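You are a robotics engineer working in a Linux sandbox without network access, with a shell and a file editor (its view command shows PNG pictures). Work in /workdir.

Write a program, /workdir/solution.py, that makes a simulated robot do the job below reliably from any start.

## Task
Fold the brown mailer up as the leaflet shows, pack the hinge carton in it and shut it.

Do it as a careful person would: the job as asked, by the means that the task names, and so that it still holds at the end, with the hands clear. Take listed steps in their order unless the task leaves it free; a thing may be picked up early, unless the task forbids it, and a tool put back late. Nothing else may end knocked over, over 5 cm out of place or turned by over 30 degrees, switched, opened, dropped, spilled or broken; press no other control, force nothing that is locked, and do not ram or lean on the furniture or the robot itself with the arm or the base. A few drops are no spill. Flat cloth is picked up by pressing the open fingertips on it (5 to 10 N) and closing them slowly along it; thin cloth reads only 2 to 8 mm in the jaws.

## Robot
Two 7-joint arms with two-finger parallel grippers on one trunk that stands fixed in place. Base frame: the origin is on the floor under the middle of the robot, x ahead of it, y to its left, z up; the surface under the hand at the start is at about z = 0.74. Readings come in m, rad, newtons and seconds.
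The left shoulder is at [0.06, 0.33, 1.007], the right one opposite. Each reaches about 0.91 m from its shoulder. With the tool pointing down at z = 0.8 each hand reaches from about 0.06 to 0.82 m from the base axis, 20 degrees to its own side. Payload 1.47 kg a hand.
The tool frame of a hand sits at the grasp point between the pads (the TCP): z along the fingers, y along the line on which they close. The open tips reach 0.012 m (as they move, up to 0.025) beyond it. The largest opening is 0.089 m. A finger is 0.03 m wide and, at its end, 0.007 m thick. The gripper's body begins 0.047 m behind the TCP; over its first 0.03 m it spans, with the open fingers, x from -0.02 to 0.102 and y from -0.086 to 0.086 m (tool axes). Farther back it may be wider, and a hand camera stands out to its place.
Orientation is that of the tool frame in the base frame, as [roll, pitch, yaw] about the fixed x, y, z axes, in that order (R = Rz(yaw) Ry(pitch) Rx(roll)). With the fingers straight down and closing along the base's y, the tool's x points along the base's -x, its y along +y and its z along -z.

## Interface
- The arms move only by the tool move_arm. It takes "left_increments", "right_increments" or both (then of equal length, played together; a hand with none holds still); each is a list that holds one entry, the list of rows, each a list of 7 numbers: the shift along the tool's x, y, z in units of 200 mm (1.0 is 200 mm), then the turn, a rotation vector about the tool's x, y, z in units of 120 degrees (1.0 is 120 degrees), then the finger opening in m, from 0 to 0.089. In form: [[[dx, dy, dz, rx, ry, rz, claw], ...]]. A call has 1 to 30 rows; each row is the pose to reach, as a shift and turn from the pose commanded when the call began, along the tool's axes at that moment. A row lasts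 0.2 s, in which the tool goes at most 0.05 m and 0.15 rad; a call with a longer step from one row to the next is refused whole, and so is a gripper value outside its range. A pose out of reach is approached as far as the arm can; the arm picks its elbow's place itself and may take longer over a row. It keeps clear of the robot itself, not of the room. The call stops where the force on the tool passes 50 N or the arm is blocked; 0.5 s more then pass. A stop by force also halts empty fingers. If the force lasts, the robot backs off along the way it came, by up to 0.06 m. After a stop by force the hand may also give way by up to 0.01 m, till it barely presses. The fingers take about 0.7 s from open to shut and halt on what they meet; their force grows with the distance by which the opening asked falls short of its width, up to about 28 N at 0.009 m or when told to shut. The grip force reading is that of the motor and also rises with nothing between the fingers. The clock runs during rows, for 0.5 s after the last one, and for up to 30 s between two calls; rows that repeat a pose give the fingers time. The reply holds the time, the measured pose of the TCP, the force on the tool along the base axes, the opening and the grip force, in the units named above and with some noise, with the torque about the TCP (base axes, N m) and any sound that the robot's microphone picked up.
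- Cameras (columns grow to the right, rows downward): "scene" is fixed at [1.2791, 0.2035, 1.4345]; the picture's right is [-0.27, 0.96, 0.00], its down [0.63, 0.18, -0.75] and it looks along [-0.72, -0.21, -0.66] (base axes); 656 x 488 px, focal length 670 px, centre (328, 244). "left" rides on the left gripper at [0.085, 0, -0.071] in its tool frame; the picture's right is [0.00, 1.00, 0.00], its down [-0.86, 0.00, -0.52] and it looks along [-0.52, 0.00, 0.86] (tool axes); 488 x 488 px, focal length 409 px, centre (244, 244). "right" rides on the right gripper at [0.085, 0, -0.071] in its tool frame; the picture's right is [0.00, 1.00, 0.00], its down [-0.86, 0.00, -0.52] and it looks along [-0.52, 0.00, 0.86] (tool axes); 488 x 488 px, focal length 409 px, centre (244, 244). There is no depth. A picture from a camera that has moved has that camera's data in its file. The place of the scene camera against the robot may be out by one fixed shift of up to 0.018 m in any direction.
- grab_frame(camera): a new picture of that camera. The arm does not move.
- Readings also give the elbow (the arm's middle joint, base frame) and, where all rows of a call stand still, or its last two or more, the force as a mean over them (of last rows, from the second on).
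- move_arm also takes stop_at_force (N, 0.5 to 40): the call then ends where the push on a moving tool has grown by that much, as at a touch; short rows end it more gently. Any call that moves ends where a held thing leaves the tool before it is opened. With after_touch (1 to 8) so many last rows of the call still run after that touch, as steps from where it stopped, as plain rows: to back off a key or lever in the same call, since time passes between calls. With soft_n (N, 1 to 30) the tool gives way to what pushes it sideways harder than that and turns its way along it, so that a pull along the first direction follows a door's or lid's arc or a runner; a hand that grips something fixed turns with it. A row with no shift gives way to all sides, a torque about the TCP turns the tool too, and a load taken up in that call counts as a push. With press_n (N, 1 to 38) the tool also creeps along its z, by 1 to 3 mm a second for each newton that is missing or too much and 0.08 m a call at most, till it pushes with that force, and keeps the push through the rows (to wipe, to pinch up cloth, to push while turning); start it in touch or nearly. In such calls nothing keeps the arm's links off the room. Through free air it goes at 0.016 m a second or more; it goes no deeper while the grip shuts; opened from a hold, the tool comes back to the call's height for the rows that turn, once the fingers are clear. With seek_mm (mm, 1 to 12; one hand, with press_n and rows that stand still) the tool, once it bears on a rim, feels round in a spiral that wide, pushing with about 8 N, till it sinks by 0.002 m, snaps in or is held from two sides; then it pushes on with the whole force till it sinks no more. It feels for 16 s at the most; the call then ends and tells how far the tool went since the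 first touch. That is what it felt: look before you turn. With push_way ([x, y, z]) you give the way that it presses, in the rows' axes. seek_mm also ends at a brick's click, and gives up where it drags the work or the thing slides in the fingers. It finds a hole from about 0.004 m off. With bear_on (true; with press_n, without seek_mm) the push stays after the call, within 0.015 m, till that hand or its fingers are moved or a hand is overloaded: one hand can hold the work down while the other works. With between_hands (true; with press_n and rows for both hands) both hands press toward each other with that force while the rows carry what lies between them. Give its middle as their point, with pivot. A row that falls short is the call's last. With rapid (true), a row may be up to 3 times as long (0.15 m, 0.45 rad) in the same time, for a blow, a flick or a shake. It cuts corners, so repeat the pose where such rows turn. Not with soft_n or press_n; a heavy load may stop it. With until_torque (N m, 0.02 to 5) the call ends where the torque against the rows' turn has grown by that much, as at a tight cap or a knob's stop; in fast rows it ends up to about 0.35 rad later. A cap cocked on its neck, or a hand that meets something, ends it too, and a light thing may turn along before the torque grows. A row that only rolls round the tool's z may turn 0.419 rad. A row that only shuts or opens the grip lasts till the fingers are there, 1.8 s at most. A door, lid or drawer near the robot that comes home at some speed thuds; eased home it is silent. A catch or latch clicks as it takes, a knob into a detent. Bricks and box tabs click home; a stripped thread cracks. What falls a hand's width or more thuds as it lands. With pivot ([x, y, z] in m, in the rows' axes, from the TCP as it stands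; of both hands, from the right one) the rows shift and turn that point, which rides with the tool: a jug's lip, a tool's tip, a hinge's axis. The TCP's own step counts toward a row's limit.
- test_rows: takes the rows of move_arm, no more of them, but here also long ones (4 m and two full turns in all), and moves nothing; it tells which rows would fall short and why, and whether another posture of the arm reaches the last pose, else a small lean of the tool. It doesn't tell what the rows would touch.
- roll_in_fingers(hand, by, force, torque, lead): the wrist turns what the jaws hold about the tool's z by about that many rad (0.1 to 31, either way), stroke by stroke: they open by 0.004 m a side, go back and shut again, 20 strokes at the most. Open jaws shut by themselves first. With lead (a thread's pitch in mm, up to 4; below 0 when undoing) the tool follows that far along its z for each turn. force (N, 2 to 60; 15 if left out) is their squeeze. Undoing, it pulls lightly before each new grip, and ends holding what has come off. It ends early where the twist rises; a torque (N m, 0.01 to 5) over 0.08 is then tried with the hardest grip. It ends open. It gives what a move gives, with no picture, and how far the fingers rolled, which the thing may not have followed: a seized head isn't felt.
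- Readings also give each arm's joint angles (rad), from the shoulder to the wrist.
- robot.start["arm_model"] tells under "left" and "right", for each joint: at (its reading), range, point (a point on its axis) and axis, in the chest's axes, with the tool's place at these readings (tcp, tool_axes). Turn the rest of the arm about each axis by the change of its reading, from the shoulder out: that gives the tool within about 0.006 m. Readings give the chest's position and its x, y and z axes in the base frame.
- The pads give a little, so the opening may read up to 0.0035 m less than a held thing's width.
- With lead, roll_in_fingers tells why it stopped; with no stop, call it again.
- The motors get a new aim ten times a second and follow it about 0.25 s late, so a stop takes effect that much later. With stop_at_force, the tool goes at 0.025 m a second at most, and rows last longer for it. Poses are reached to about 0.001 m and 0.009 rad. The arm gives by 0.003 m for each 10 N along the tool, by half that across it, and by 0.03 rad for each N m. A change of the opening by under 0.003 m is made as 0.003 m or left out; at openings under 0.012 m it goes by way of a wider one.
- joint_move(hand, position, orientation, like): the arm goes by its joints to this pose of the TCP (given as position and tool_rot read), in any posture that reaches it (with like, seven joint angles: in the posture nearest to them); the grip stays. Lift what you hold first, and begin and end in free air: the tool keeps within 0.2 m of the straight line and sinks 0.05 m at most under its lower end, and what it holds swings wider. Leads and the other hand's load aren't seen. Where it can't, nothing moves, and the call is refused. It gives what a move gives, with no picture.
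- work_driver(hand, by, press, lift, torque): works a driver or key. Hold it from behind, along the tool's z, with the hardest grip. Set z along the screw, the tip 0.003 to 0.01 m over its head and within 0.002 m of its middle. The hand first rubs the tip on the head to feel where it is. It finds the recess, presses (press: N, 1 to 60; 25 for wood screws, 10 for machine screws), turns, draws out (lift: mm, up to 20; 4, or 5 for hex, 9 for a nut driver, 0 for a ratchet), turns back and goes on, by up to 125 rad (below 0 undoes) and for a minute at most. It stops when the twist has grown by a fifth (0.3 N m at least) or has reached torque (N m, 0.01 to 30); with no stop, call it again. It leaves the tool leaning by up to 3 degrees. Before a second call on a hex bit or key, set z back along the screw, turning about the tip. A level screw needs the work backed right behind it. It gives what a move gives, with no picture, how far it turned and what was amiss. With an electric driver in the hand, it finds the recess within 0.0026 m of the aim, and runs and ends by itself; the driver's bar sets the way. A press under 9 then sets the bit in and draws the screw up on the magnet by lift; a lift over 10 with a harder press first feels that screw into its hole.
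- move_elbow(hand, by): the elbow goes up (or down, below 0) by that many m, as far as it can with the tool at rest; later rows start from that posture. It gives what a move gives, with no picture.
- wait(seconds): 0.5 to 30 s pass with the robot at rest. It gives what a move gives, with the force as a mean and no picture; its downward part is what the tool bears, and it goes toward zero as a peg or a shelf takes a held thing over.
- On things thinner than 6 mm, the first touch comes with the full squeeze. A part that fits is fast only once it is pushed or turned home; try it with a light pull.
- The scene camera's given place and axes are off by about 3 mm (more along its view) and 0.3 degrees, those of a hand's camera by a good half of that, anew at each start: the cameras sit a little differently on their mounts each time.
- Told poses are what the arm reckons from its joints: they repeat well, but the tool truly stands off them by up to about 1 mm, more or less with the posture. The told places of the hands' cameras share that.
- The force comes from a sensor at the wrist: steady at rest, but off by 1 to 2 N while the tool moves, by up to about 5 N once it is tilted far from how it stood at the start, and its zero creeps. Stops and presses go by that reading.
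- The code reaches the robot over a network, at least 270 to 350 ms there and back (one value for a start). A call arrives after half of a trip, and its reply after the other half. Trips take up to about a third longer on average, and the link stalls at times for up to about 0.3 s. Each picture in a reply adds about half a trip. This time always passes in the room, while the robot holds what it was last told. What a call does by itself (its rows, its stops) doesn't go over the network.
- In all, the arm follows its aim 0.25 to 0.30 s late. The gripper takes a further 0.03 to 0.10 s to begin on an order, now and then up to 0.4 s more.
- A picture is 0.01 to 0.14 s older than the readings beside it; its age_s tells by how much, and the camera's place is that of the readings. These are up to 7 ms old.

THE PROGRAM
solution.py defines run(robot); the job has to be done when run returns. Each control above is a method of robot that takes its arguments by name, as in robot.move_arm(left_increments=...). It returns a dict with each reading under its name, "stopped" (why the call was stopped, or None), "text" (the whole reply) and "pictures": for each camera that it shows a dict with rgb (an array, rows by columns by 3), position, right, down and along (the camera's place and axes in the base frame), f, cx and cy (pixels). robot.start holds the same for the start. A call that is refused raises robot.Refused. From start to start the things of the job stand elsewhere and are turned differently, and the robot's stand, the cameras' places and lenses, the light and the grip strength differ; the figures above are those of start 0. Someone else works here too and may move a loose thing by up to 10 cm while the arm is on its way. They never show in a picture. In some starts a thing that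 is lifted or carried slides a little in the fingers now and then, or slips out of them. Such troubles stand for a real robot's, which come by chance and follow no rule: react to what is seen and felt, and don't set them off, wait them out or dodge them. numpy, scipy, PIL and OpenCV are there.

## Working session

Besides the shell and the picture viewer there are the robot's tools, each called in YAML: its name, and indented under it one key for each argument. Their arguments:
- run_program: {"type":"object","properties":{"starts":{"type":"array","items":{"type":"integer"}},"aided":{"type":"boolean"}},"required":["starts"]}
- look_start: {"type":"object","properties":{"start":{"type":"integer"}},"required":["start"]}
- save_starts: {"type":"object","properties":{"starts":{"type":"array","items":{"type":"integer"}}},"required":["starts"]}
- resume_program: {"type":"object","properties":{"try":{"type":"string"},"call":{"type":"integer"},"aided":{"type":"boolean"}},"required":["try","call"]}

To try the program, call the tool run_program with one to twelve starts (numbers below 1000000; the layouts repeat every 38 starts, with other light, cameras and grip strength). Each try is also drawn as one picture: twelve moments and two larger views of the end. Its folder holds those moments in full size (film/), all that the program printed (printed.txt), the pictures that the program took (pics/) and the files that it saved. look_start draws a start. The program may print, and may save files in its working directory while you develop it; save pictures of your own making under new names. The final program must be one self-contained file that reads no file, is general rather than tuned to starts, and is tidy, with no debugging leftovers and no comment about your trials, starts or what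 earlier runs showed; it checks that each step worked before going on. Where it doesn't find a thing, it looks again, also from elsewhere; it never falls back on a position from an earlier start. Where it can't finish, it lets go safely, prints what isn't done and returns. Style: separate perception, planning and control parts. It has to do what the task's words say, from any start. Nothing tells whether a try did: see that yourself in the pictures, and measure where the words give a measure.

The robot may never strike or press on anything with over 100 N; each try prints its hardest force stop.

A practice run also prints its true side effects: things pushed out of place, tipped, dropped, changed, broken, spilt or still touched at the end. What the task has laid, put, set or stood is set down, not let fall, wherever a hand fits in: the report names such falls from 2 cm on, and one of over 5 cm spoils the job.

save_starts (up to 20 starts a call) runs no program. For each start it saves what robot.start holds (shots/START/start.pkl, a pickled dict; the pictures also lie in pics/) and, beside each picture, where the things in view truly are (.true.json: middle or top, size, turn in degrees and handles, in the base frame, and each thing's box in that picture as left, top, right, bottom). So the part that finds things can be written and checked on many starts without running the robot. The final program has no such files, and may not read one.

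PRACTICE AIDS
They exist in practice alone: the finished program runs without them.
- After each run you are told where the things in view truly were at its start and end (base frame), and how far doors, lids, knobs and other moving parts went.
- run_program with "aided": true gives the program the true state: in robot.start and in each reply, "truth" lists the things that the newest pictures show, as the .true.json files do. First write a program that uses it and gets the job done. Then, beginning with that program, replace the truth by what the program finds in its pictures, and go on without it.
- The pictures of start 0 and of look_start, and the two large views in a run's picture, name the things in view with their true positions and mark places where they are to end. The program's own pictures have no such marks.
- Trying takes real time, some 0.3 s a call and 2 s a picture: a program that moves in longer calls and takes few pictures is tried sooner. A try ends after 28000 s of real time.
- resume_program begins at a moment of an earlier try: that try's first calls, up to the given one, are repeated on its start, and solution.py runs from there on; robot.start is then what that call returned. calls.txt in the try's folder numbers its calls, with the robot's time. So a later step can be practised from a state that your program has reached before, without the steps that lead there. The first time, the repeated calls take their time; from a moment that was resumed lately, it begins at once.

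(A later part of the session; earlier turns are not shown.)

View /workdir/pics/all0.png

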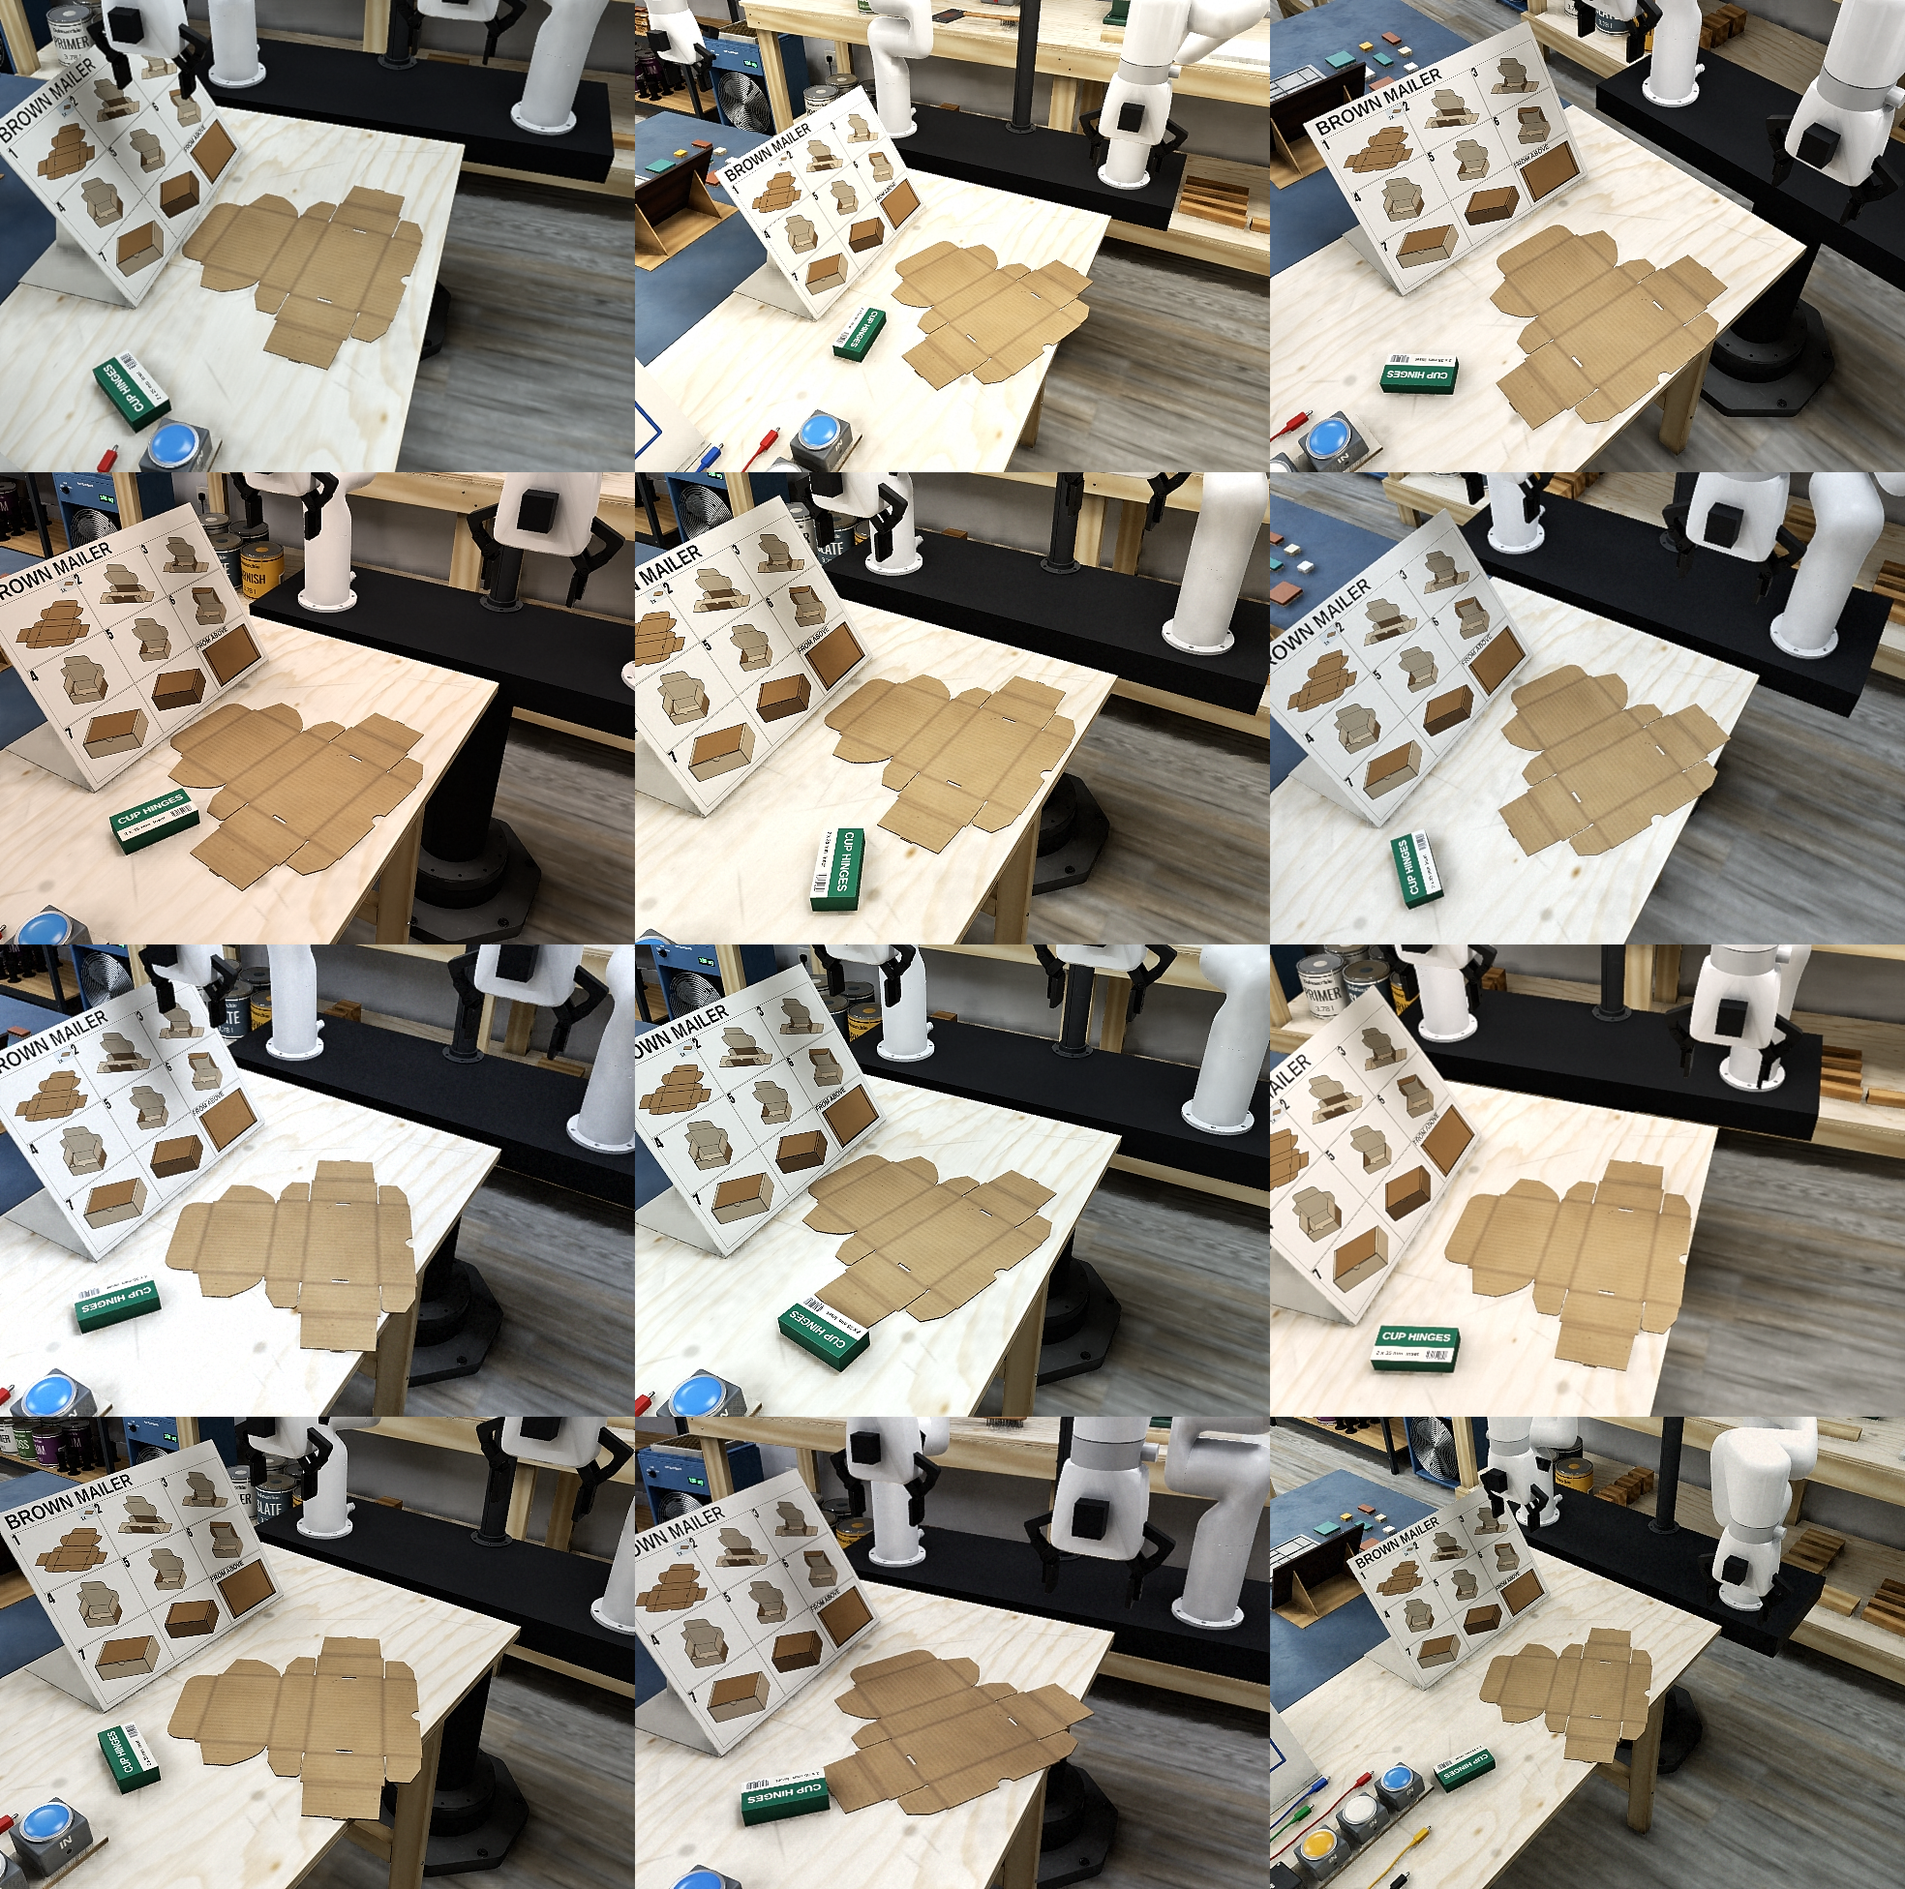

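View /workdir/pics/all1.png

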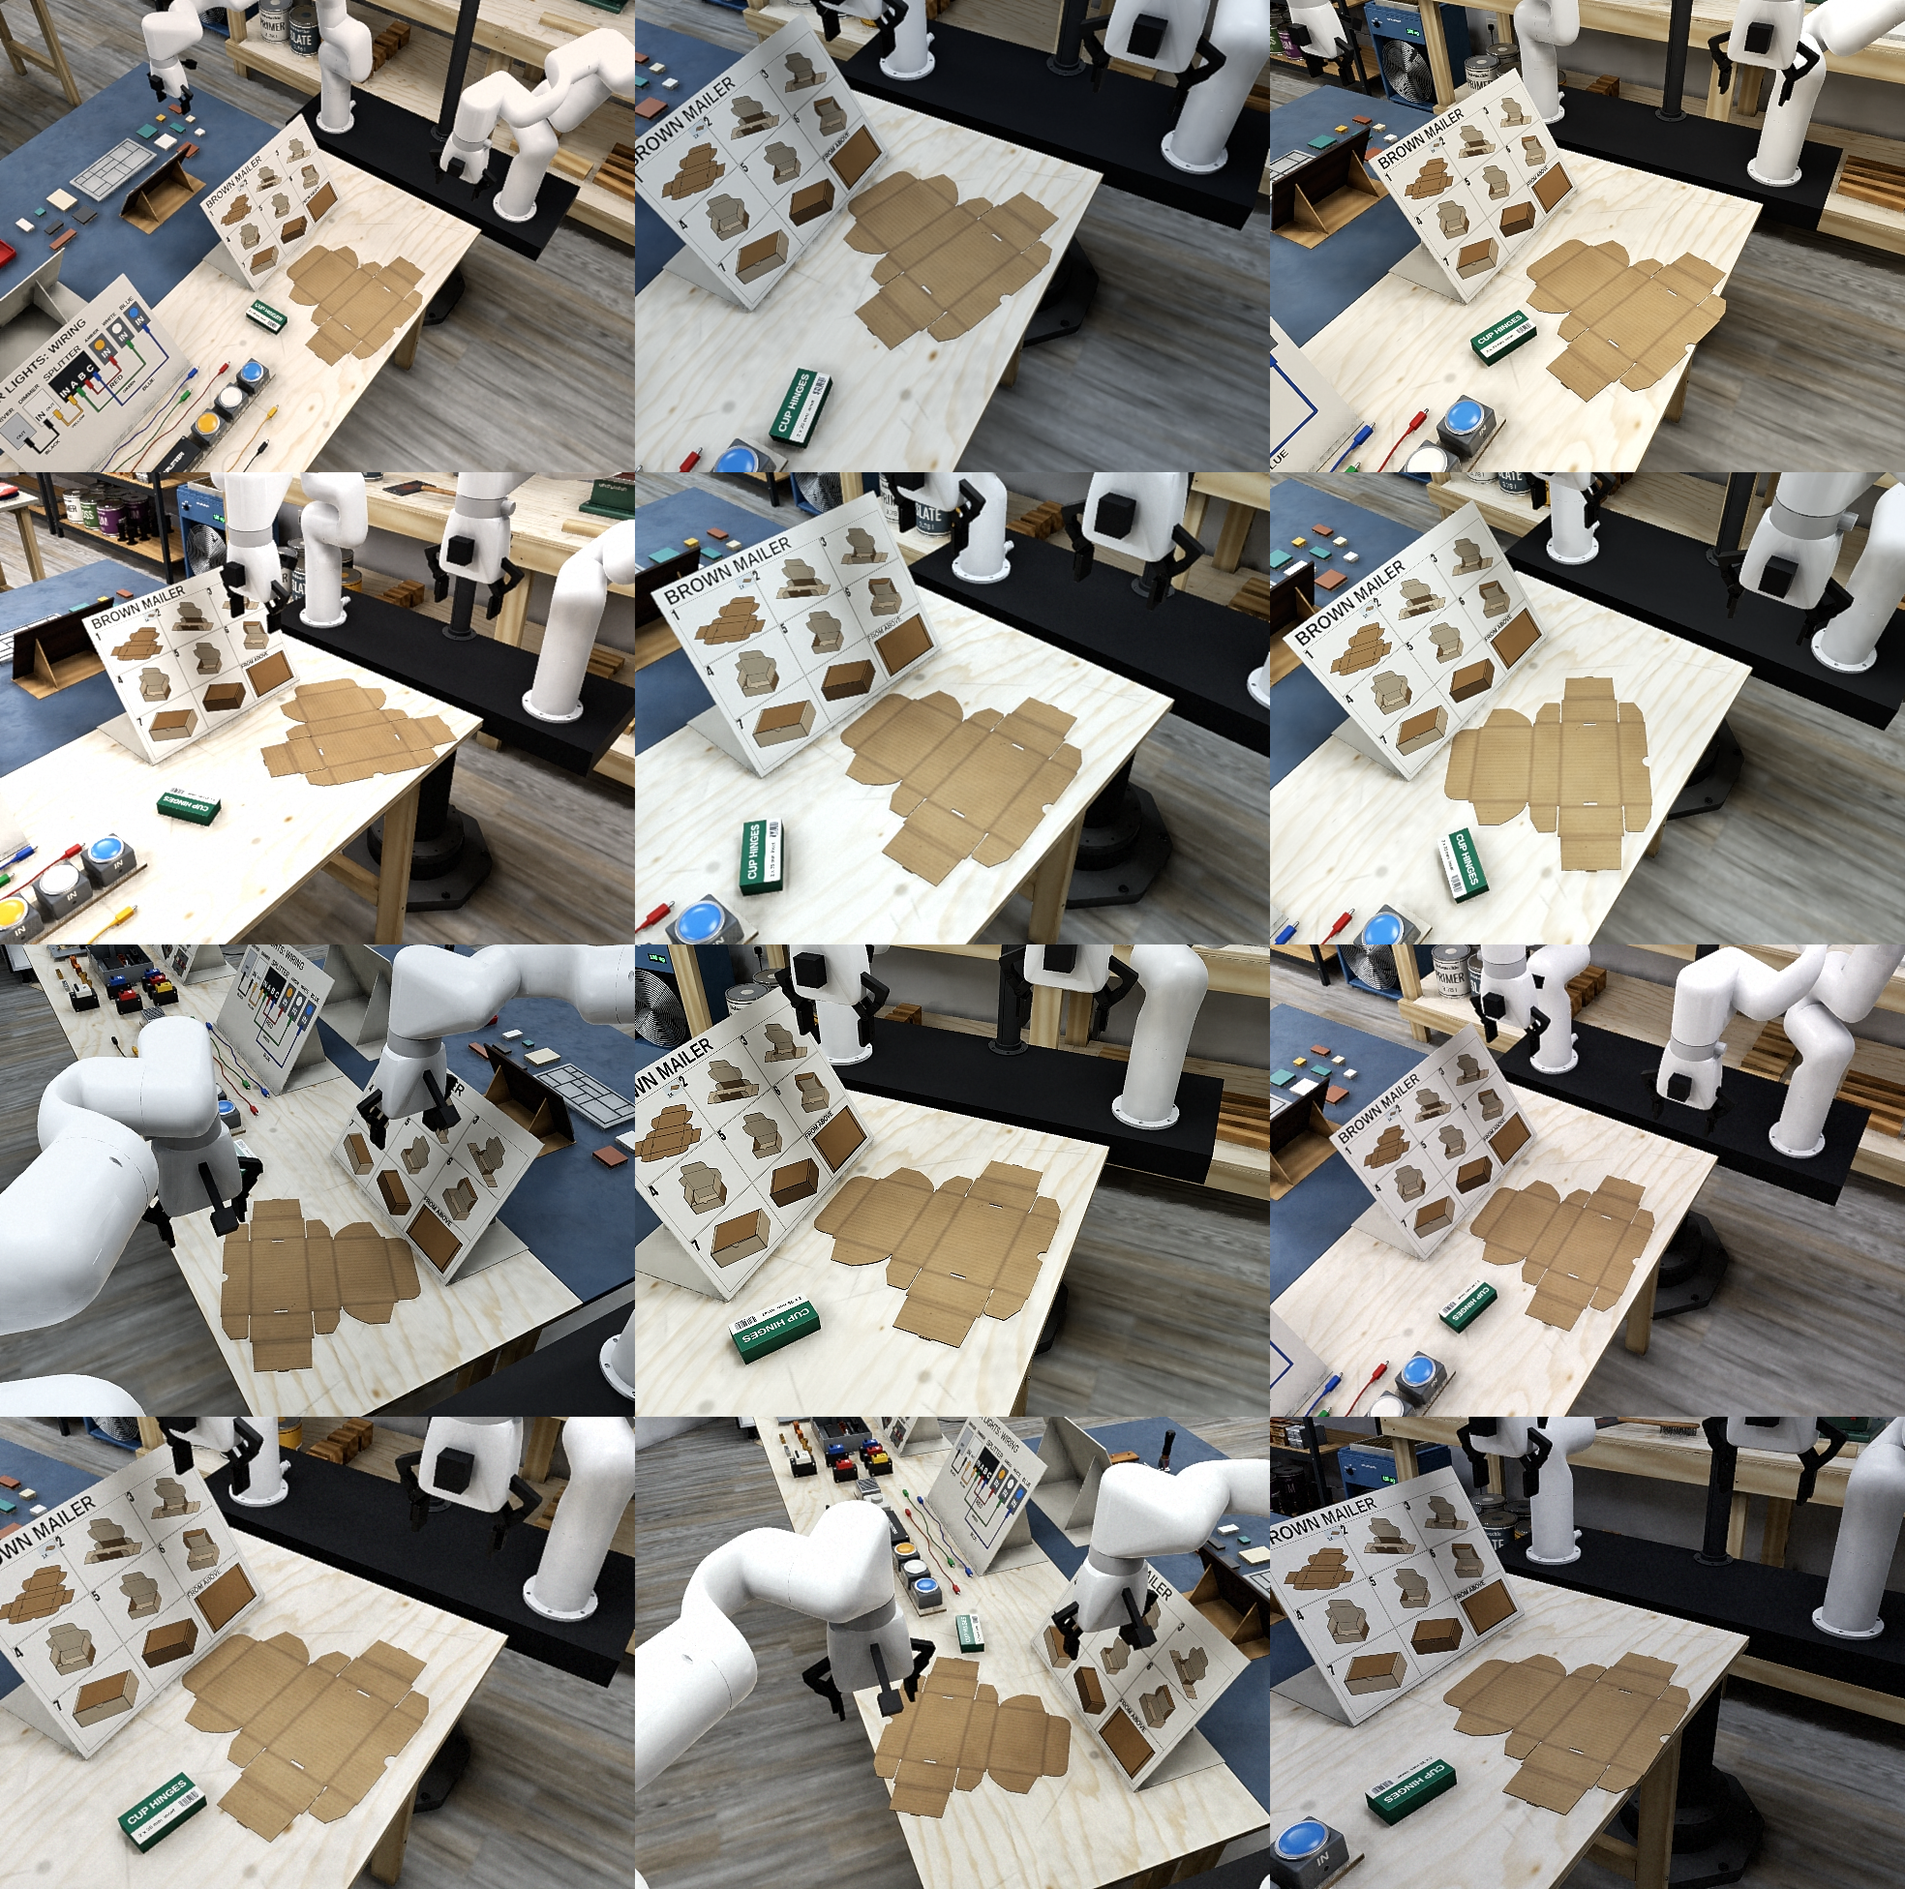

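View /workdir/pics/all2.png

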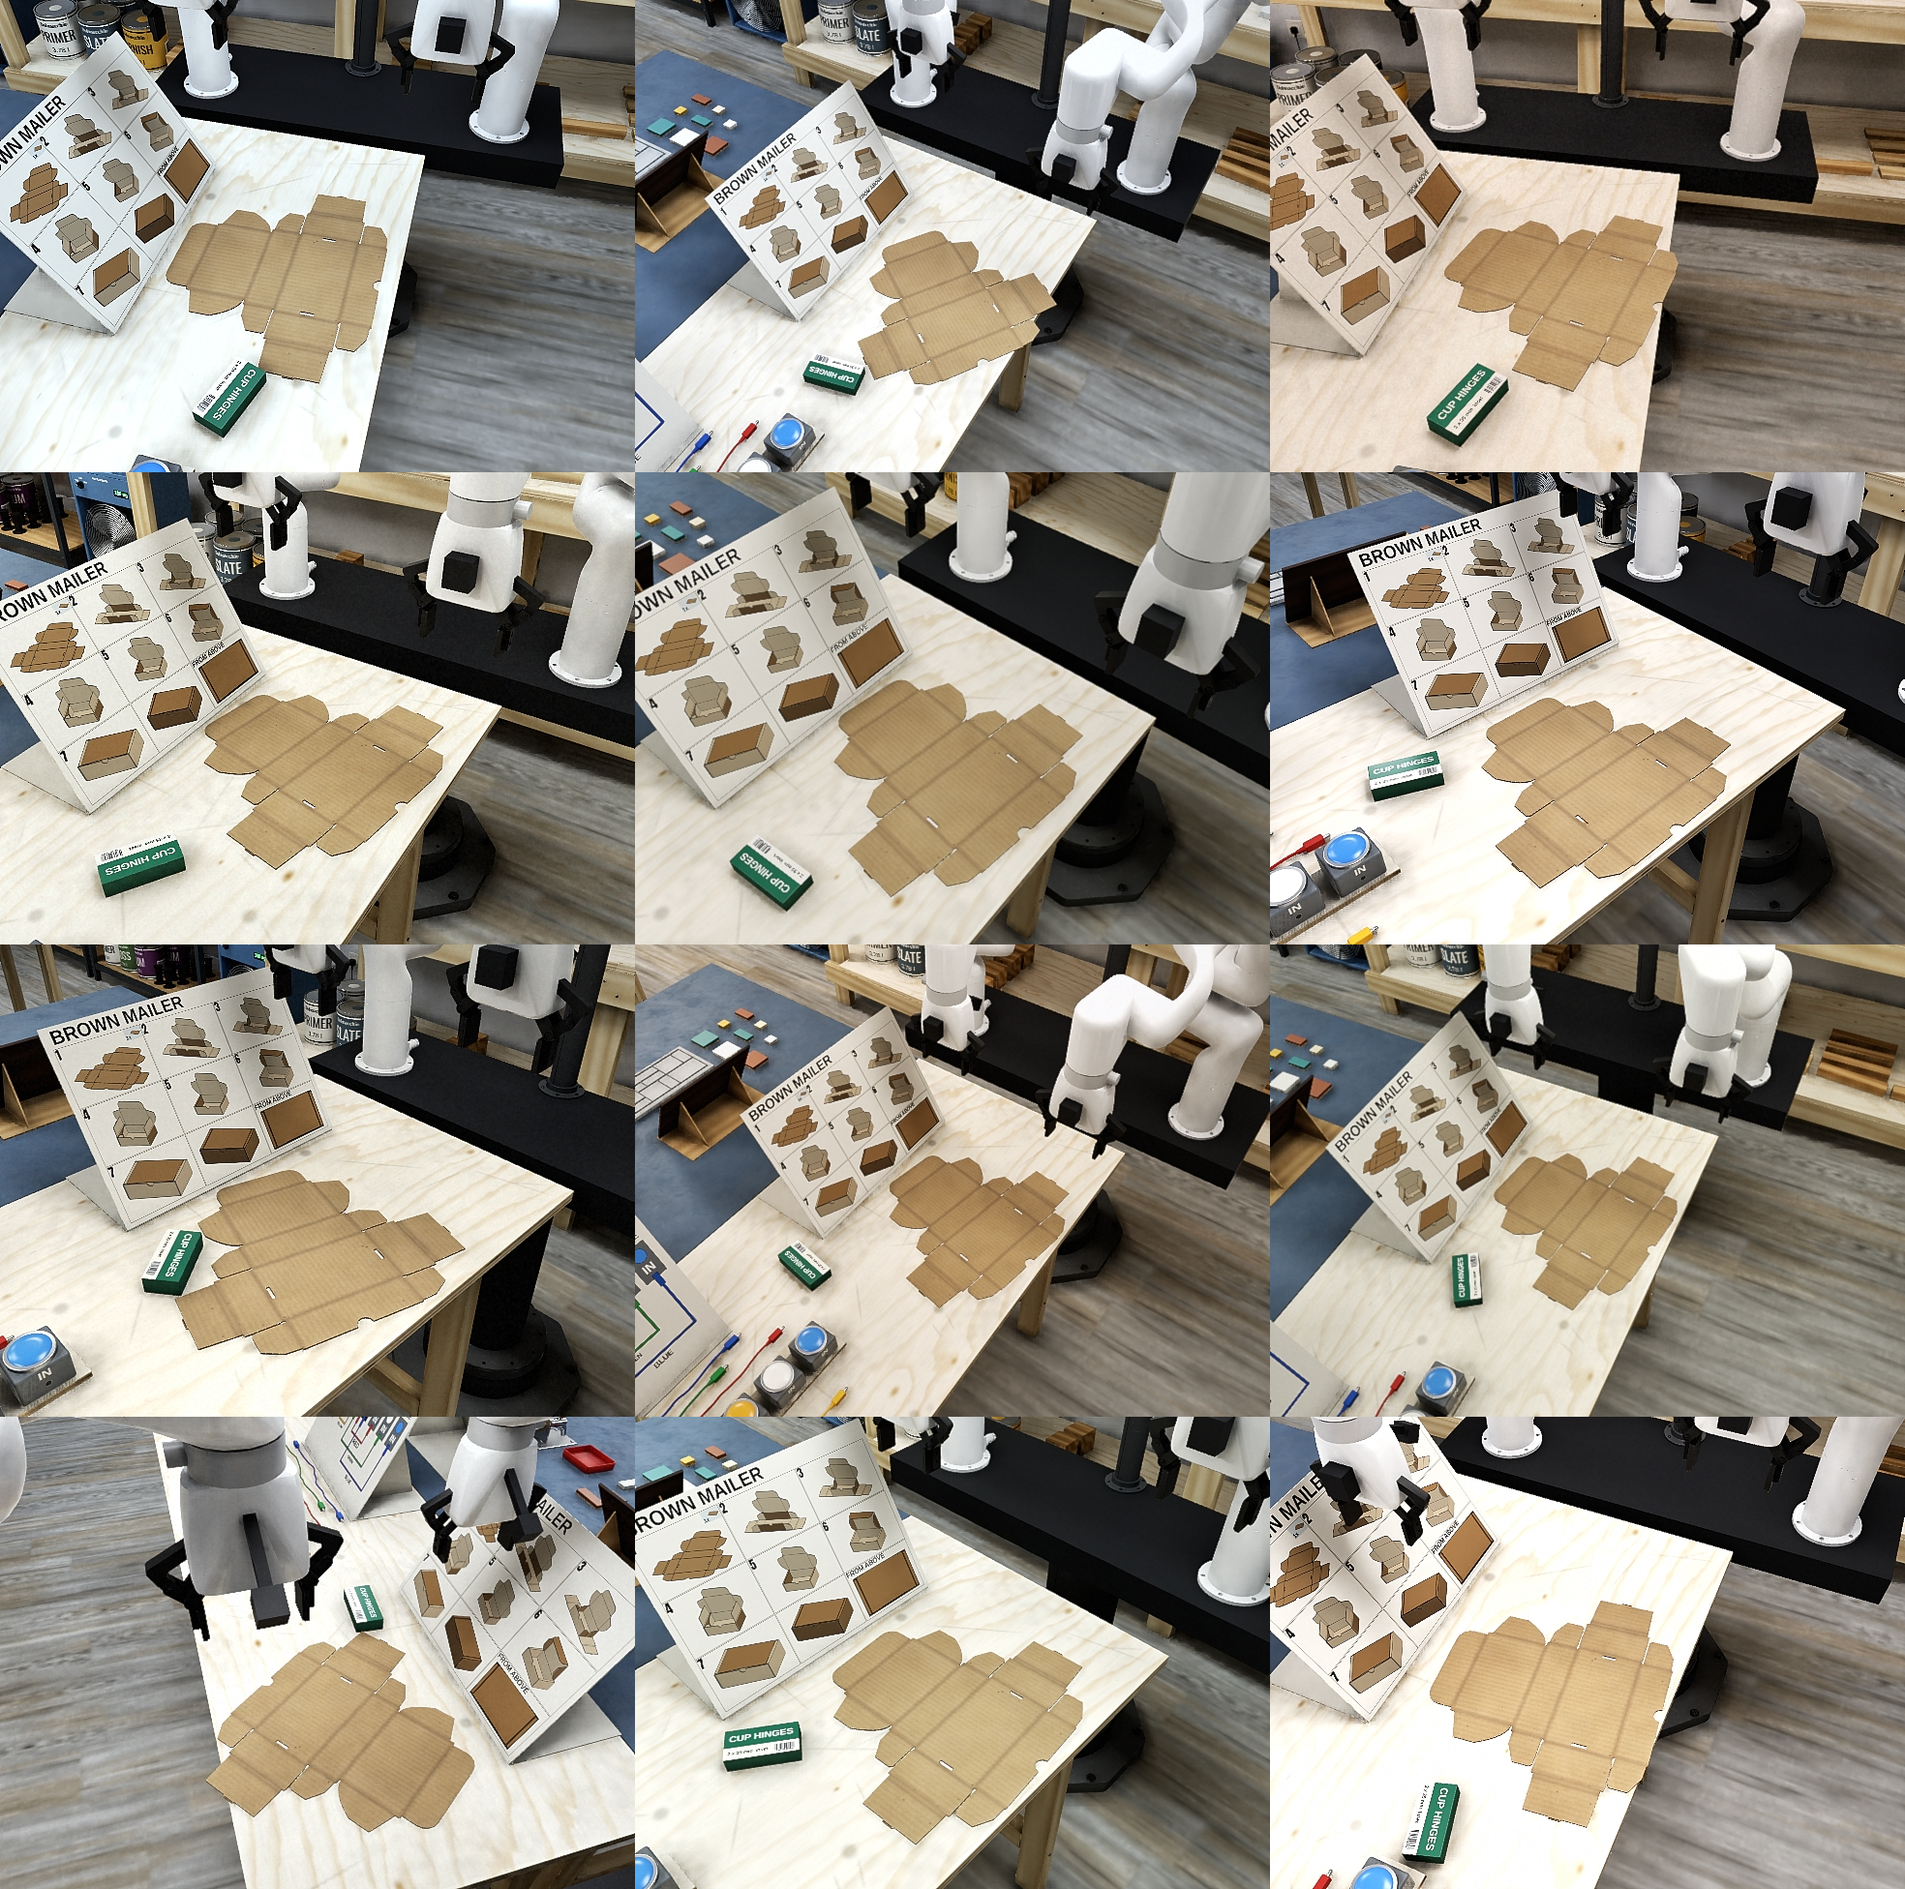

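```bash
cd /workdir; python3 -c "import mujoco; print(mujoco.__version__)"; python3 - <<'E'
import json
T={}
for c in ['scene','left','right']:
    for t in json.load(open(f'shots/24/pics/000_{c}.true.json'))['things']: T[t['name']]=t
for n,t in T.items(): print({k:v for k,v in t.items() if k!='box'})
E
```

```text
3.10.0
{'name': 'brown mailer', 'centre': [0.566, 0.059, 0.741], 'size': [0.176, 0.103, 0.003], 'yaw': -179.0, 'tilt': 0, 'foot_top_z': [0.74, 0.743]}
{'name': 'hinge carton', 'centre': [0.816, -0.001, 0.753], 'size': [0.1, 0.05, 0.026], 'yaw': -17.0, 'tilt': 0, 'foot_top_z': [0.74, 0.766]}
{'name': 'brown mailer inside', 'top': [0.567, 0.055, 0.743], 'size': [0.132, 0.076], 'yaw': -179.0}
{'name': 'mailer leaflet', 'centre': [0.55, -0.304, 0.873], 'size': [0.42, 0.193, 0.265], 'yaw': 180.0, 'tilt': 0, 'foot_top_z': [0.74, 1.005]}
{'name': 'brown mailer right front ear', 'centre': [0.457, 0.132, 0.741], 'handles': [[0.44, 0.128, 0.741]], 'moves': 'turns', 'axis': [-0.02, 1.0, 0.0], 'pivot': [0.48, 0.135, 0.741], 'now': -0.0, 'shut_open': [90.0, 0.0]}
{'name': 'brown mailer right wall top', 'centre': [0.424, 0.056, 0.741], 'moves': 'turns', 'axis': [-0.02, 1.0, 0.0], 'pivot': [0.427, 0.056, 0.741], 'now': -0.0, 'shut_open': [90.0, 0.0]}
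{'name': 'brown mailer right inner wall', 'centre': [0.396, 0.055, 0.741], 'handles': [[0.378, 0.055, 0.741]], 'moves': 'turns', 'axis': [-0.02, 1.0, 0.0], 'pivot': [0.42, 0.056, 0.741], 'now': 0.0, 'shut_open': [90.0, 0.0]}
{'name': 'brown mailer right outer wall', 'centre': [0.452, 0.057, 0.741], 'moves': 'turns', 'axis': [-0.02, 1.0, 0.0], 'pivot': [0.478, 0.057, 0.741], 'now': -0.0, 'shut_open': [90.0, 0.0]}
{'name': 'brown mailer front wall', 'centre': [0.565, 0.136, 0.741], 'moves': 'turns', 'axis': [1.0, 0.02, 0.0], 'pivot': [0.565, 0.111, 0.741], 'now': 0.0, 'shut_open': [90.0, 0.0]}
{'name': 'brown mailer right lid wing', 'centre': [0.475, -0.096, 0.741], 'handles': [[0.459, -0.107, 0.741]], 'moves': 'turns', 'axis': [-0.02, 1.0, 0.0], 'pivot': [0.493, -0.093, 0.741], 'now': 0.0, 'shut_open': [90.0, 0.0]}
{'name': 'brown mailer tuck flap', 'centre': [0.572, -0.165, 0.741], 'handles': [[0.572, -0.179, 0.741]], 'moves': 'turns', 'axis': [-1.0, -0.02, 0.0], 'pivot': [0.571, -0.143, 0.741], 'now': -0.0, 'shut_open': [90.0, 0.0]}
{'name': 'brown mailer right back ear', 'centre': [0.461, -0.019, 0.741], 'handles': [[0.444, -0.015, 0.741]], 'moves': 'turns', 'axis': [-0.02, 1.0, 0.0], 'pivot': [0.483, -0.02, 0.741], 'now': 0.0, 'shut_open': [90.0, 0.0]}
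{'name': 'brown mailer lid', 'centre': [0.57, -0.093, 0.741], 'moves': 'turns', 'axis': [-1.0, -0.02, 0.0], 'pivot': [0.569, -0.043, 0.741], 'now': -0.0, 'shut_open': [90.0, 0.0]}
{'name': 'brown mailer back wall', 'centre': [0.568, -0.018, 0.741], 'moves': 'turns', 'axis': [-1.0, -0.02, 0.0], 'pivot': [0.568, 0.008, 0.741], 'now': -0.0, 'shut_open': [90.0, 0.0]}
{'name': 'brown mailer left front ear', 'centre': [0.672, 0.138, 0.741], 'handles': [[0.689, 0.134, 0.741]], 'moves': 'turns', 'axis': [0.02, -1.0, 0.0], 'pivot': [0.649, 0.139, 0.741], 'now': -0.0, 'shut_open': [90.0, 0.0]}
{'name': 'brown mailer left lid wing', 'centre': [0.665, -0.092, 0.741], 'handles': [[0.681, -0.102, 0.741]], 'moves': 'turns', 'axis': [0.02, -1.0, 0.0], 'pivot': [0.647, -0.09, 0.741], 'now': 0.0, 'shut_open': [90.0, 0.0]}
```

```bash
mkdir -p /workdir/dev && cd /workdir && cat > dev/lib0.py <<'E'
import numpy as np, cv2, pickle, json
from scipy.spatial.transform import Rotation as Rot
def rpy2R(r): return Rot.from_euler('xyz', r).as_matrix()
def R2rpy(R): return Rot.from_matrix(R).as_euler('xyz')
def rv(v): return Rot.from_rotvec(v).as_matrix()
def unit(v):
    v=np.asarray(v,float); return v/np.linalg.norm(v)
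def frame(z,x):
    z=unit(z); x=np.asarray(x,float); x=unit(x-z*(x@z)); return np.c_[x,np.cross(z,x),z]
class Bot:
    def __init__(s,robot):
        s.r=robot; s.last=robot.start; s.p={}; s.R={}; s.g={}
        for h in ('left','right'):
            s.p[h]=np.array(s.last[h+'_position']); s.R[h]=rpy2R(s.last[h+'_tool_rot']); s.g[h]=min(0.089,s.last[h+'_opening'])
    def rows(s,h,poses):
        out=[]
        for p,R,g in poses:
            d=s.R[h].T@(p-s.p[h])/0.2; w=Rot.from_matrix(s.R[h].T@R).as_rotvec()/np.radians(120)
            out.append([*map(float,d),*map(float,w),float(g)])
        return out
    def play(s,plans,**kw):
        n=max(len(v) for v in plans.values())
        plans={h:v+[v[-1]]*(n-len(v)) for h,v in plans.items()}
        for i in range(0,n,30):
            a={h+'_increments':[s.rows(h,v[i:i+30])] for h,v in plans.items()}
            s.last=s.r.move_arm(**a,**kw)
            for h,v in plans.items():
                s.p[h],s.R[h],s.g[h]=v[i:i+30][-1]
            if s.last['stopped']:
                print('stopped',s.last['stopped'])
                for h in plans:
                    s.p[h]=np.array(s.last[h+'_position']); s.R[h]=rpy2R(s.last[h+'_tool_rot'])
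                break
        return s.last
    def line(s,h,p=None,R=None,g=None,step=0.04,astep=0.13,frm=None,n=None):
        p0,R0,g0=frm or (s.p[h],s.R[h],s.g[h])
        p=p0 if p is None else np.array(p,float); R=R0 if R is None else R; g=g0 if g is None else g
        w=Rot.from_matrix(R0.T@R).as_rotvec()
        n=n or max(1,int(np.ceil(max(np.linalg.norm(p-p0)/step,np.linalg.norm(w)/astep))))
        return [(p0+(p-p0)*k/n,R0@rv(w*k/n),g) for k in range(1,n+1)]
    def go(s,h,p=None,R=None,g=None,step=0.04,astep=0.13,n=None,**kw):
        return s.play({h:s.line(h,p,R,g,step,astep,n=n)},**kw)
    def look(s,h,cam,target,up):
        a=unit(np.array(target)-cam); d=-np.array(up,float); d=unit(d-a*(d@a)); r=np.cross(d,a)
        Ct=np.c_[[0,1,0],[-0.8558,0,-0.5173],[-0.5173,0,0.8558]]
        R=np.c_[r,d,a]@Ct.T
        U,_,V=np.linalg.svd(R); R=U@V
        return np.array(cam)-R@np.array([0.085,0,-0.071]),R
E
cat > dev/e1.py <<'E'
def run(robot):
    b=Bot(robot)
    print([m for m in dir(robot) if not m.startswith('_')])
    b.go('right',[0.35,-0.45,1.15])
    n=np.array([0,0.85,0.52])
    for x,z in [(0.55,0.88),(0.65,0.92),(0.55,0.92),(0.45,0.92),(0.65,0.84),(0.55,0.84),(0.45,0.84),(0.65,0.78),(0.55,0.78),(0.45,0.78)]:
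        t=np.array([x,-0.215-(z-0.74)*0.62,z])
        p,R=b.look('left',t+n*(0.42 if (x,z)==(0.55,0.88) else 0.19),t,[0,0,1])
        r=b.go('left',p,R)
        print(r['text']); print(list(r['pictures']))
        r=robot.grab_frame(camera='left')
    print(r['text'])
E
cat dev/lib0.py dev/e1.py > solution.py
```

```text
(no output)
```

run_program:
  starts: [24]
  aided: true

```text
start 24: the program ran to its end; ended at 31 s after 21 calls; force stops 0; side effects: none; picture: runs/003_start24/film.png
truly, at the start (base frame, m): brown mailer middle [0.566, 0.059, 0.741], turned -179.0 degrees; hinge carton middle [0.816, -0.001, 0.753], turned -17.0 degrees; brown mailer inside top [0.567, 0.055, 0.743], turned -179.0 degrees; mailer leaflet middle [0.55, -0.304, 0.873], turned 180.0 degrees; brown mailer right front ear middle [0.457, 0.132, 0.741], turned to -0.0 degrees (shut 90.0, open 0.0); brown mailer right wall top middle [0.424, 0.056, 0.741], turned to -0.0 degrees (shut 90.0, open 0.0); brown mailer right inner wall middle [0.396, 0.055, 0.741], turned to 0.0 degrees (shut 90.0, open 0.0); brown mailer right outer wall middle [0.452, 0.057, 0.741], turned to -0.0 degrees (shut 90.0, open 0.0); brown mailer front wall middle [0.565, 0.136, 0.741], turned to 0.0 degrees (shut 90.0, open 0.0); brown mailer right lid wing middle [0.475, -0.096, 0.741], turned to 0.0 degrees (shut 90.0, open 0.0); brown mailer tuck flap middle [0.572, -0.165, 0.741], turned to -0.0 degrees (shut 90.0, open 0.0); brown mailer right back ear middle [0.461, -0.019, 0.741], turned to 0.0 degrees (shut 90.0, open 0.0); brown mailer lid middle [0.57, -0.093, 0.741], turned to -0.0 degrees (shut 90.0, open 0.0); brown mailer back wall middle [0.568, -0.018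, 0.741], turned to -0.0 degrees (shut 90.0, open 0.0); brown mailer left front ear middle [0.672, 0.138, 0.741], turned to -0.0 degrees (shut 90.0, open 0.0); brown mailer left lid wing middle [0.665, -0.092, 0.741], turned to 0.0 degrees (shut 90.0, open 0.0)
truly, at the end (base frame, m): brown mailer middle [0.566, 0.059, 0.741], turned -179.0 degrees; hinge carton middle [0.816, -0.001, 0.753], turned -17.0 degrees; brown mailer inside top [0.567, 0.055, 0.743], turned -179.0 degrees; brown mailer right lid wing middle [0.475, -0.096, 0.741], turned to 0.0 degrees (shut 90.0, open 0.0); brown mailer right back ear middle [0.461, -0.019, 0.741], turned to 0.0 degrees (shut 90.0, open 0.0); brown mailer tuck flap middle [0.572, -0.165, 0.741], turned to -0.0 degrees (shut 90.0, open 0.0); brown mailer lid middle [0.57, -0.093, 0.741], turned to -0.0 degrees (shut 90.0, open 0.0); brown mailer back wall middle [0.568, -0.018, 0.741], turned to -0.0 degrees (shut 90.0, open 0.0); mailer leaflet middle [0.55, -0.304, 0.873], turned 180.0 degrees; brown mailer right outer wall middle [0.452, 0.057, 0.741], turned to -0.0 degrees (shut 90.0, open 0.0); brown mailer left lid wing middle [0.665, -0.092, 0.741], turned to 0.0 degrees (shut 90.0, open 0.0); brown mailer left back ear middle [0.675, -0.014, 0.741], turned to 0.0 degrees (shut 90.0, open 0.0); brown mailer right front ear middle [0.457, 0.132, 0.741], turned to -0.0 degrees (shut 90.0, open 0.0); brown mailer front wall middle [0.565, 0.136, 0.741], turned to 0.0 degrees (shut 90.0, open 0.0); brown mailer left outer wall middle [0.68, 0.062, 0.741], turned to -0.0 degrees (shut 90.0, open 0.0); brown mailer left wall top middle [0.709, 0.063, 0.741], turned to -0.0 degrees (shut 90.0, open 0.0)
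truly, parts that move: brown mailer right front ear turns from 90 (shut) to 0 (open) degrees: -0 at the start, -0 to -0 on the way, -0 at the end; brown mailer right wall top turns from 90 (shut) to 0 (open) degrees: -0 at the start, -0 to -0 on the way, -0 at the end; brown mailer right inner wall turns from 90 (shut) to 0 (open) degrees: 0 at the start, 0 to 0 on the way, 0 at the end; brown mailer right outer wall turns from 90 (shut) to 0 (open) degrees: -0 at the start, -0 to -0 on the way, -0 at the end; brown mailer front wall turns from 90 (shut) to 0 (open) degrees: 0 at the start, 0 to 0 on the way, 0 at the end; brown mailer right lid wing turns from 90 (shut) to 0 (open) degrees: 0 at the start, 0 to 0 on the way, 0 at the end; brown mailer tuck flap turns from 90 (shut) to 0 (open) degrees: -0 at the start, -0 to -0 on the way, -0 at the end; brown mailer right back ear turns from 90 (shut) to 0 (open) degrees: 0 at the start, 0 to 0 on the way, 0 at the end
 [-0.0, 0.0001, 1.007]
chest axes: [[1.0, 0.0, 0.0], [0.0, 1.0, 0.0], [0.0, 0.0, 1.0]]
[]
clock: 25.0
left_position: [0.6429, -0.1325, 0.7992]
left_tool_rot: [2.76, -1.571, -1.191]
left_contact_force: [0.0, 0.5, 0.0]
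left_wrist_torque: [0.0, 0.0, 0.01]
left_opening: 0.0889
left_finger_force: 0.1
left_joint angles: [2.857, -1.778, -1.789, 1.292, 0.276, 0.583, -2.063]
left_elbow: [0.347, 0.3611, 0.9351]
right_position: [0.3512, -0.4493, 1.1503]
right_tool_rot: [-3.14, 0.0, 3.14]
right_contact_force: [-0.1, -0.2, 0.3]
right_wrist_torque: [0.04, -0.03, 0.01]
right_opening: 0.0889
right_finger_force: 0.0
right_joint angles: [1.089, -0.956, -0.714, 1.925, -0.618, 1.96, -2.777]
right_elbow: [-0.0102, -0.5379, 1.2081]
left joints allow a turn about the tool's z of: [1.222, -5.411]
chest position: [-0.0, 0.0001, 1.007]
chest axes: [[1.0, 0.0, 0.0], [0.0, 1.0, 0.0001], [0.0, -0.0001, 1.0]]
[]
clock: 27.1
left_position: [0.5426, -0.1331, 0.7995]
left_tool_rot: [-0.688, -1.571, 2.26]
left_contact_force: [-0.3, 0.2, 0.3]
left_wrist_torque: [0.04, -0.01, 0.03]
left_opening: 0.0889
left_finger_force: 0.1
left_joint angles: [2.639, -1.813, -1.806, 1.784, 0.319, 0.29, -2.201]
left_elbow: [0.331, 0.421, 0.925]
right_position: [0.3511, -0.4493, 1.1504]
right_tool_rot: [3.142, 0.0, 3.14]
right_contact_force: [-0.4, -0.3, 0.3]
right_wrist_torque: [0.04, -0.07, 0.01]
right_opening: 0.0889
right_finger_force: 0.0
right_joint angles: [1.089, -0.958, -0.714, 1.923, -0.618, 1.96, -2.777]
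right_elbow: [-0.0102, -0.5379, 1.2081]
left joints allow a turn about the tool's z of: [1.222, -5.76]
chest position: [-0.0, 0.0001, 1.007]
chest axes: [[1.0, 0.0, 0.0], [0.0, 1.0, 0.0], [0.0, 0.0, 1.0]]
[]
clock: 29.9
left_position: [0.4427, -0.1327, 0.7984]
left_tool_rot: [2.532, -1.569, -0.964]
left_contact_force: [-0.1, 0.2, 0.3]
left_wrist_torque: [0.04, 0.0, 0.02]
left_opening: 0.0889
left_finger_force: 0.1
left_joint angles: [2.492, -1.92, -1.843, 2.135, 0.29, 0.044, -2.299]
left_elbow: [0.3061, 0.4531, 0.893]
right_position: [0.3511, -0.4493, 1.1503]
right_tool_rot: [3.142, 0.0, 3.14]
right_contact_force: [0.0, -0.3, 0.3]
right_wrist_torque: [0.05, -0.01, 0.01]
right_opening: 0.0889
right_finger_force: 0.0
right_joint angles: [1.089, -0.956, -0.714, 1.925, -0.618, 1.96, -2.777]
right_elbow: [-0.0102, -0.5379, 1.2081]
left joints allow a turn about the tool's z of: [1.222, -6.109]
chest position: [-0.0, 0.0001, 1.007]
chest axes: [[1.0, 0.0, 0.0], [0.0, 1.0, 0.0], [0.0, 0.0, 1.0]]
[]
taken
```

```bash
cd /workdir; ls runs/003_start24 runs/003_start24/*/; head -c 1500 runs/003_start24/printed.txt; cat runs/003_start24/calls.txt | head -5 | cut -c1-400
```

```text
runs/003_start24:
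calls.txt
film
film.png
pics
printed.txt
solution.py

runs/003_start24/film/:
00_0s.png
01_7s.png
02_7s.png
03_13s.png
04_13s.png
05_18s.png
06_18s.png
07_23s.png
08_23s.png
09_30s.png
10_30s.png
11_31s.png

runs/003_start24/pics/:
000_left.json
000_left.png
000_right.json
000_right.png
000_scene.json
000_scene.png
004_left.json
004_left.png
006_left.json
006_left.png
008_left.json
008_left.png
011_left.json
011_left.png
014_left.json
014_left.png
016_left.json
016_left.png
018_left.json
018_left.png
021_left.json
021_left.png
023_left.json
023_left.png
026_left.json
026_left.png
['Refused', 'start']
clock: 7.4
left_position: [0.5495, -0.0159, 1.0128]
left_tool_rot: [0.561, -1.57, 1.007]
left_contact_force: [0.1, 0.4, 0.1]
left_wrist_torque: [0.0, 0.0, 0.0]
left_opening: 0.0889
left_finger_force: 0.2
left_joint angles: [2.262, -1.234, -1.634, 2.073, 0.707, 0.466, -2.054]
left_elbow: [0.2771, 0.511, 1.1009]
right_position: [0.351, -0.4495, 1.1504]
right_tool_rot: [3.142, 0.0, 3.14]
right_contact_force: [0.1, 0.2, 0.1]
right_wrist_torque: [-0.04, 0.01, 0.01]
right_opening: 0.0889
right_finger_force: 0.1
right_joint angles: [1.089, -0.958, -0.714, 1.923, -0.618, 1.962, -2.777]
right_elbow: [-0.0102, -0.5379, 1.2081]
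left joints allow a turn about the tool's z of: [2.094, -5.411]
chest position: [-0.0, 0.0001, 1.007]
chest axes: [[1.0, 0.0, 0.0], [0.0, 1.0, 0.0], [0.0, 0.0, 1.0]]
[]
clock: 10.2
left_position: [0.6421, -0.2204, 0.9391]
left_tool_rot: [2.836, -1.562, -1.269]
left_contact_force: [-0.1, 0.1, -0.2]
left_wrist_torque: [-0.01, -0.01, 0.01]
left_opening: 0.0889
left_finger_force: 0.1
left_joint angles: [3.061, -1.548, -1.728, 1.22, 0.344, 0.461, -1.869]
left_elbow: [0.356, 0.3018, 1.0061]
left hand out of reach, approached as far as the arm can: row 7 (row 7: joint 1 at its end (1 is at the shoulder); short by 0.018 m and 0.0 rad)
right_position: [0.351, -0.4495, 1.1503]
right_tool_rot: [3.142, 0.0, 3.14]
right_contact_force: [0.0, -0.2, -0.1]
right_wrist_torque: [0.02, -0.02, 0.01]
right_opening: 0.0889
right_finger_force: 0.0
right_joint angles1 3.1 s move_arm
2 7.4 s move_arm
3 7.7 s grab_frame
4 10.2 s move_arm
5 10.5 s grab_frame
```

```bash
cd /workdir; cat > dev/mont.py <<'E'
import sys
from PIL import Image, ImageDraw
def mont(files,out,cols=3,scale=1.0,crop=None):
    ims=[Image.open(f).convert('RGB') for f in files]
    if crop: ims=[i.crop(crop) for i in ims]
    ims=[i.resize((int(i.width*scale),int(i.height*scale)),Image.LANCZOS) for i in ims]
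    w=max(i.width for i in ims);h=max(i.height for i in ims)
    W=Image.new('RGB',(w*min(cols,len(ims)),h*((len(ims)+cols-1)//cols)))
    for k,i in enumerate(ims):
        d=ImageDraw.Draw(i); d.rectangle((0,0,120,11),fill=(0,0,0)); d.text((2,0),files[k].split('/')[-1][:-4],fill=(255,255,0))
        W.paste(i,(w*(k%cols),h*(k//cols)))
    W.save(out)
if __name__=='__main__':
    mont(sys.argv[3:],'/workdir/pics/m.png',int(sys.argv[1]),float(sys.argv[2]))
E
cd runs/003_start24/pics; python3 /workdir/dev/mont.py 3 1 006_left.png 008_left.png 011_left.png 014_left.png 016_left.png 018_left.png 021_left.png 023_left.png 026_left.png
```

```text
(no output)
```

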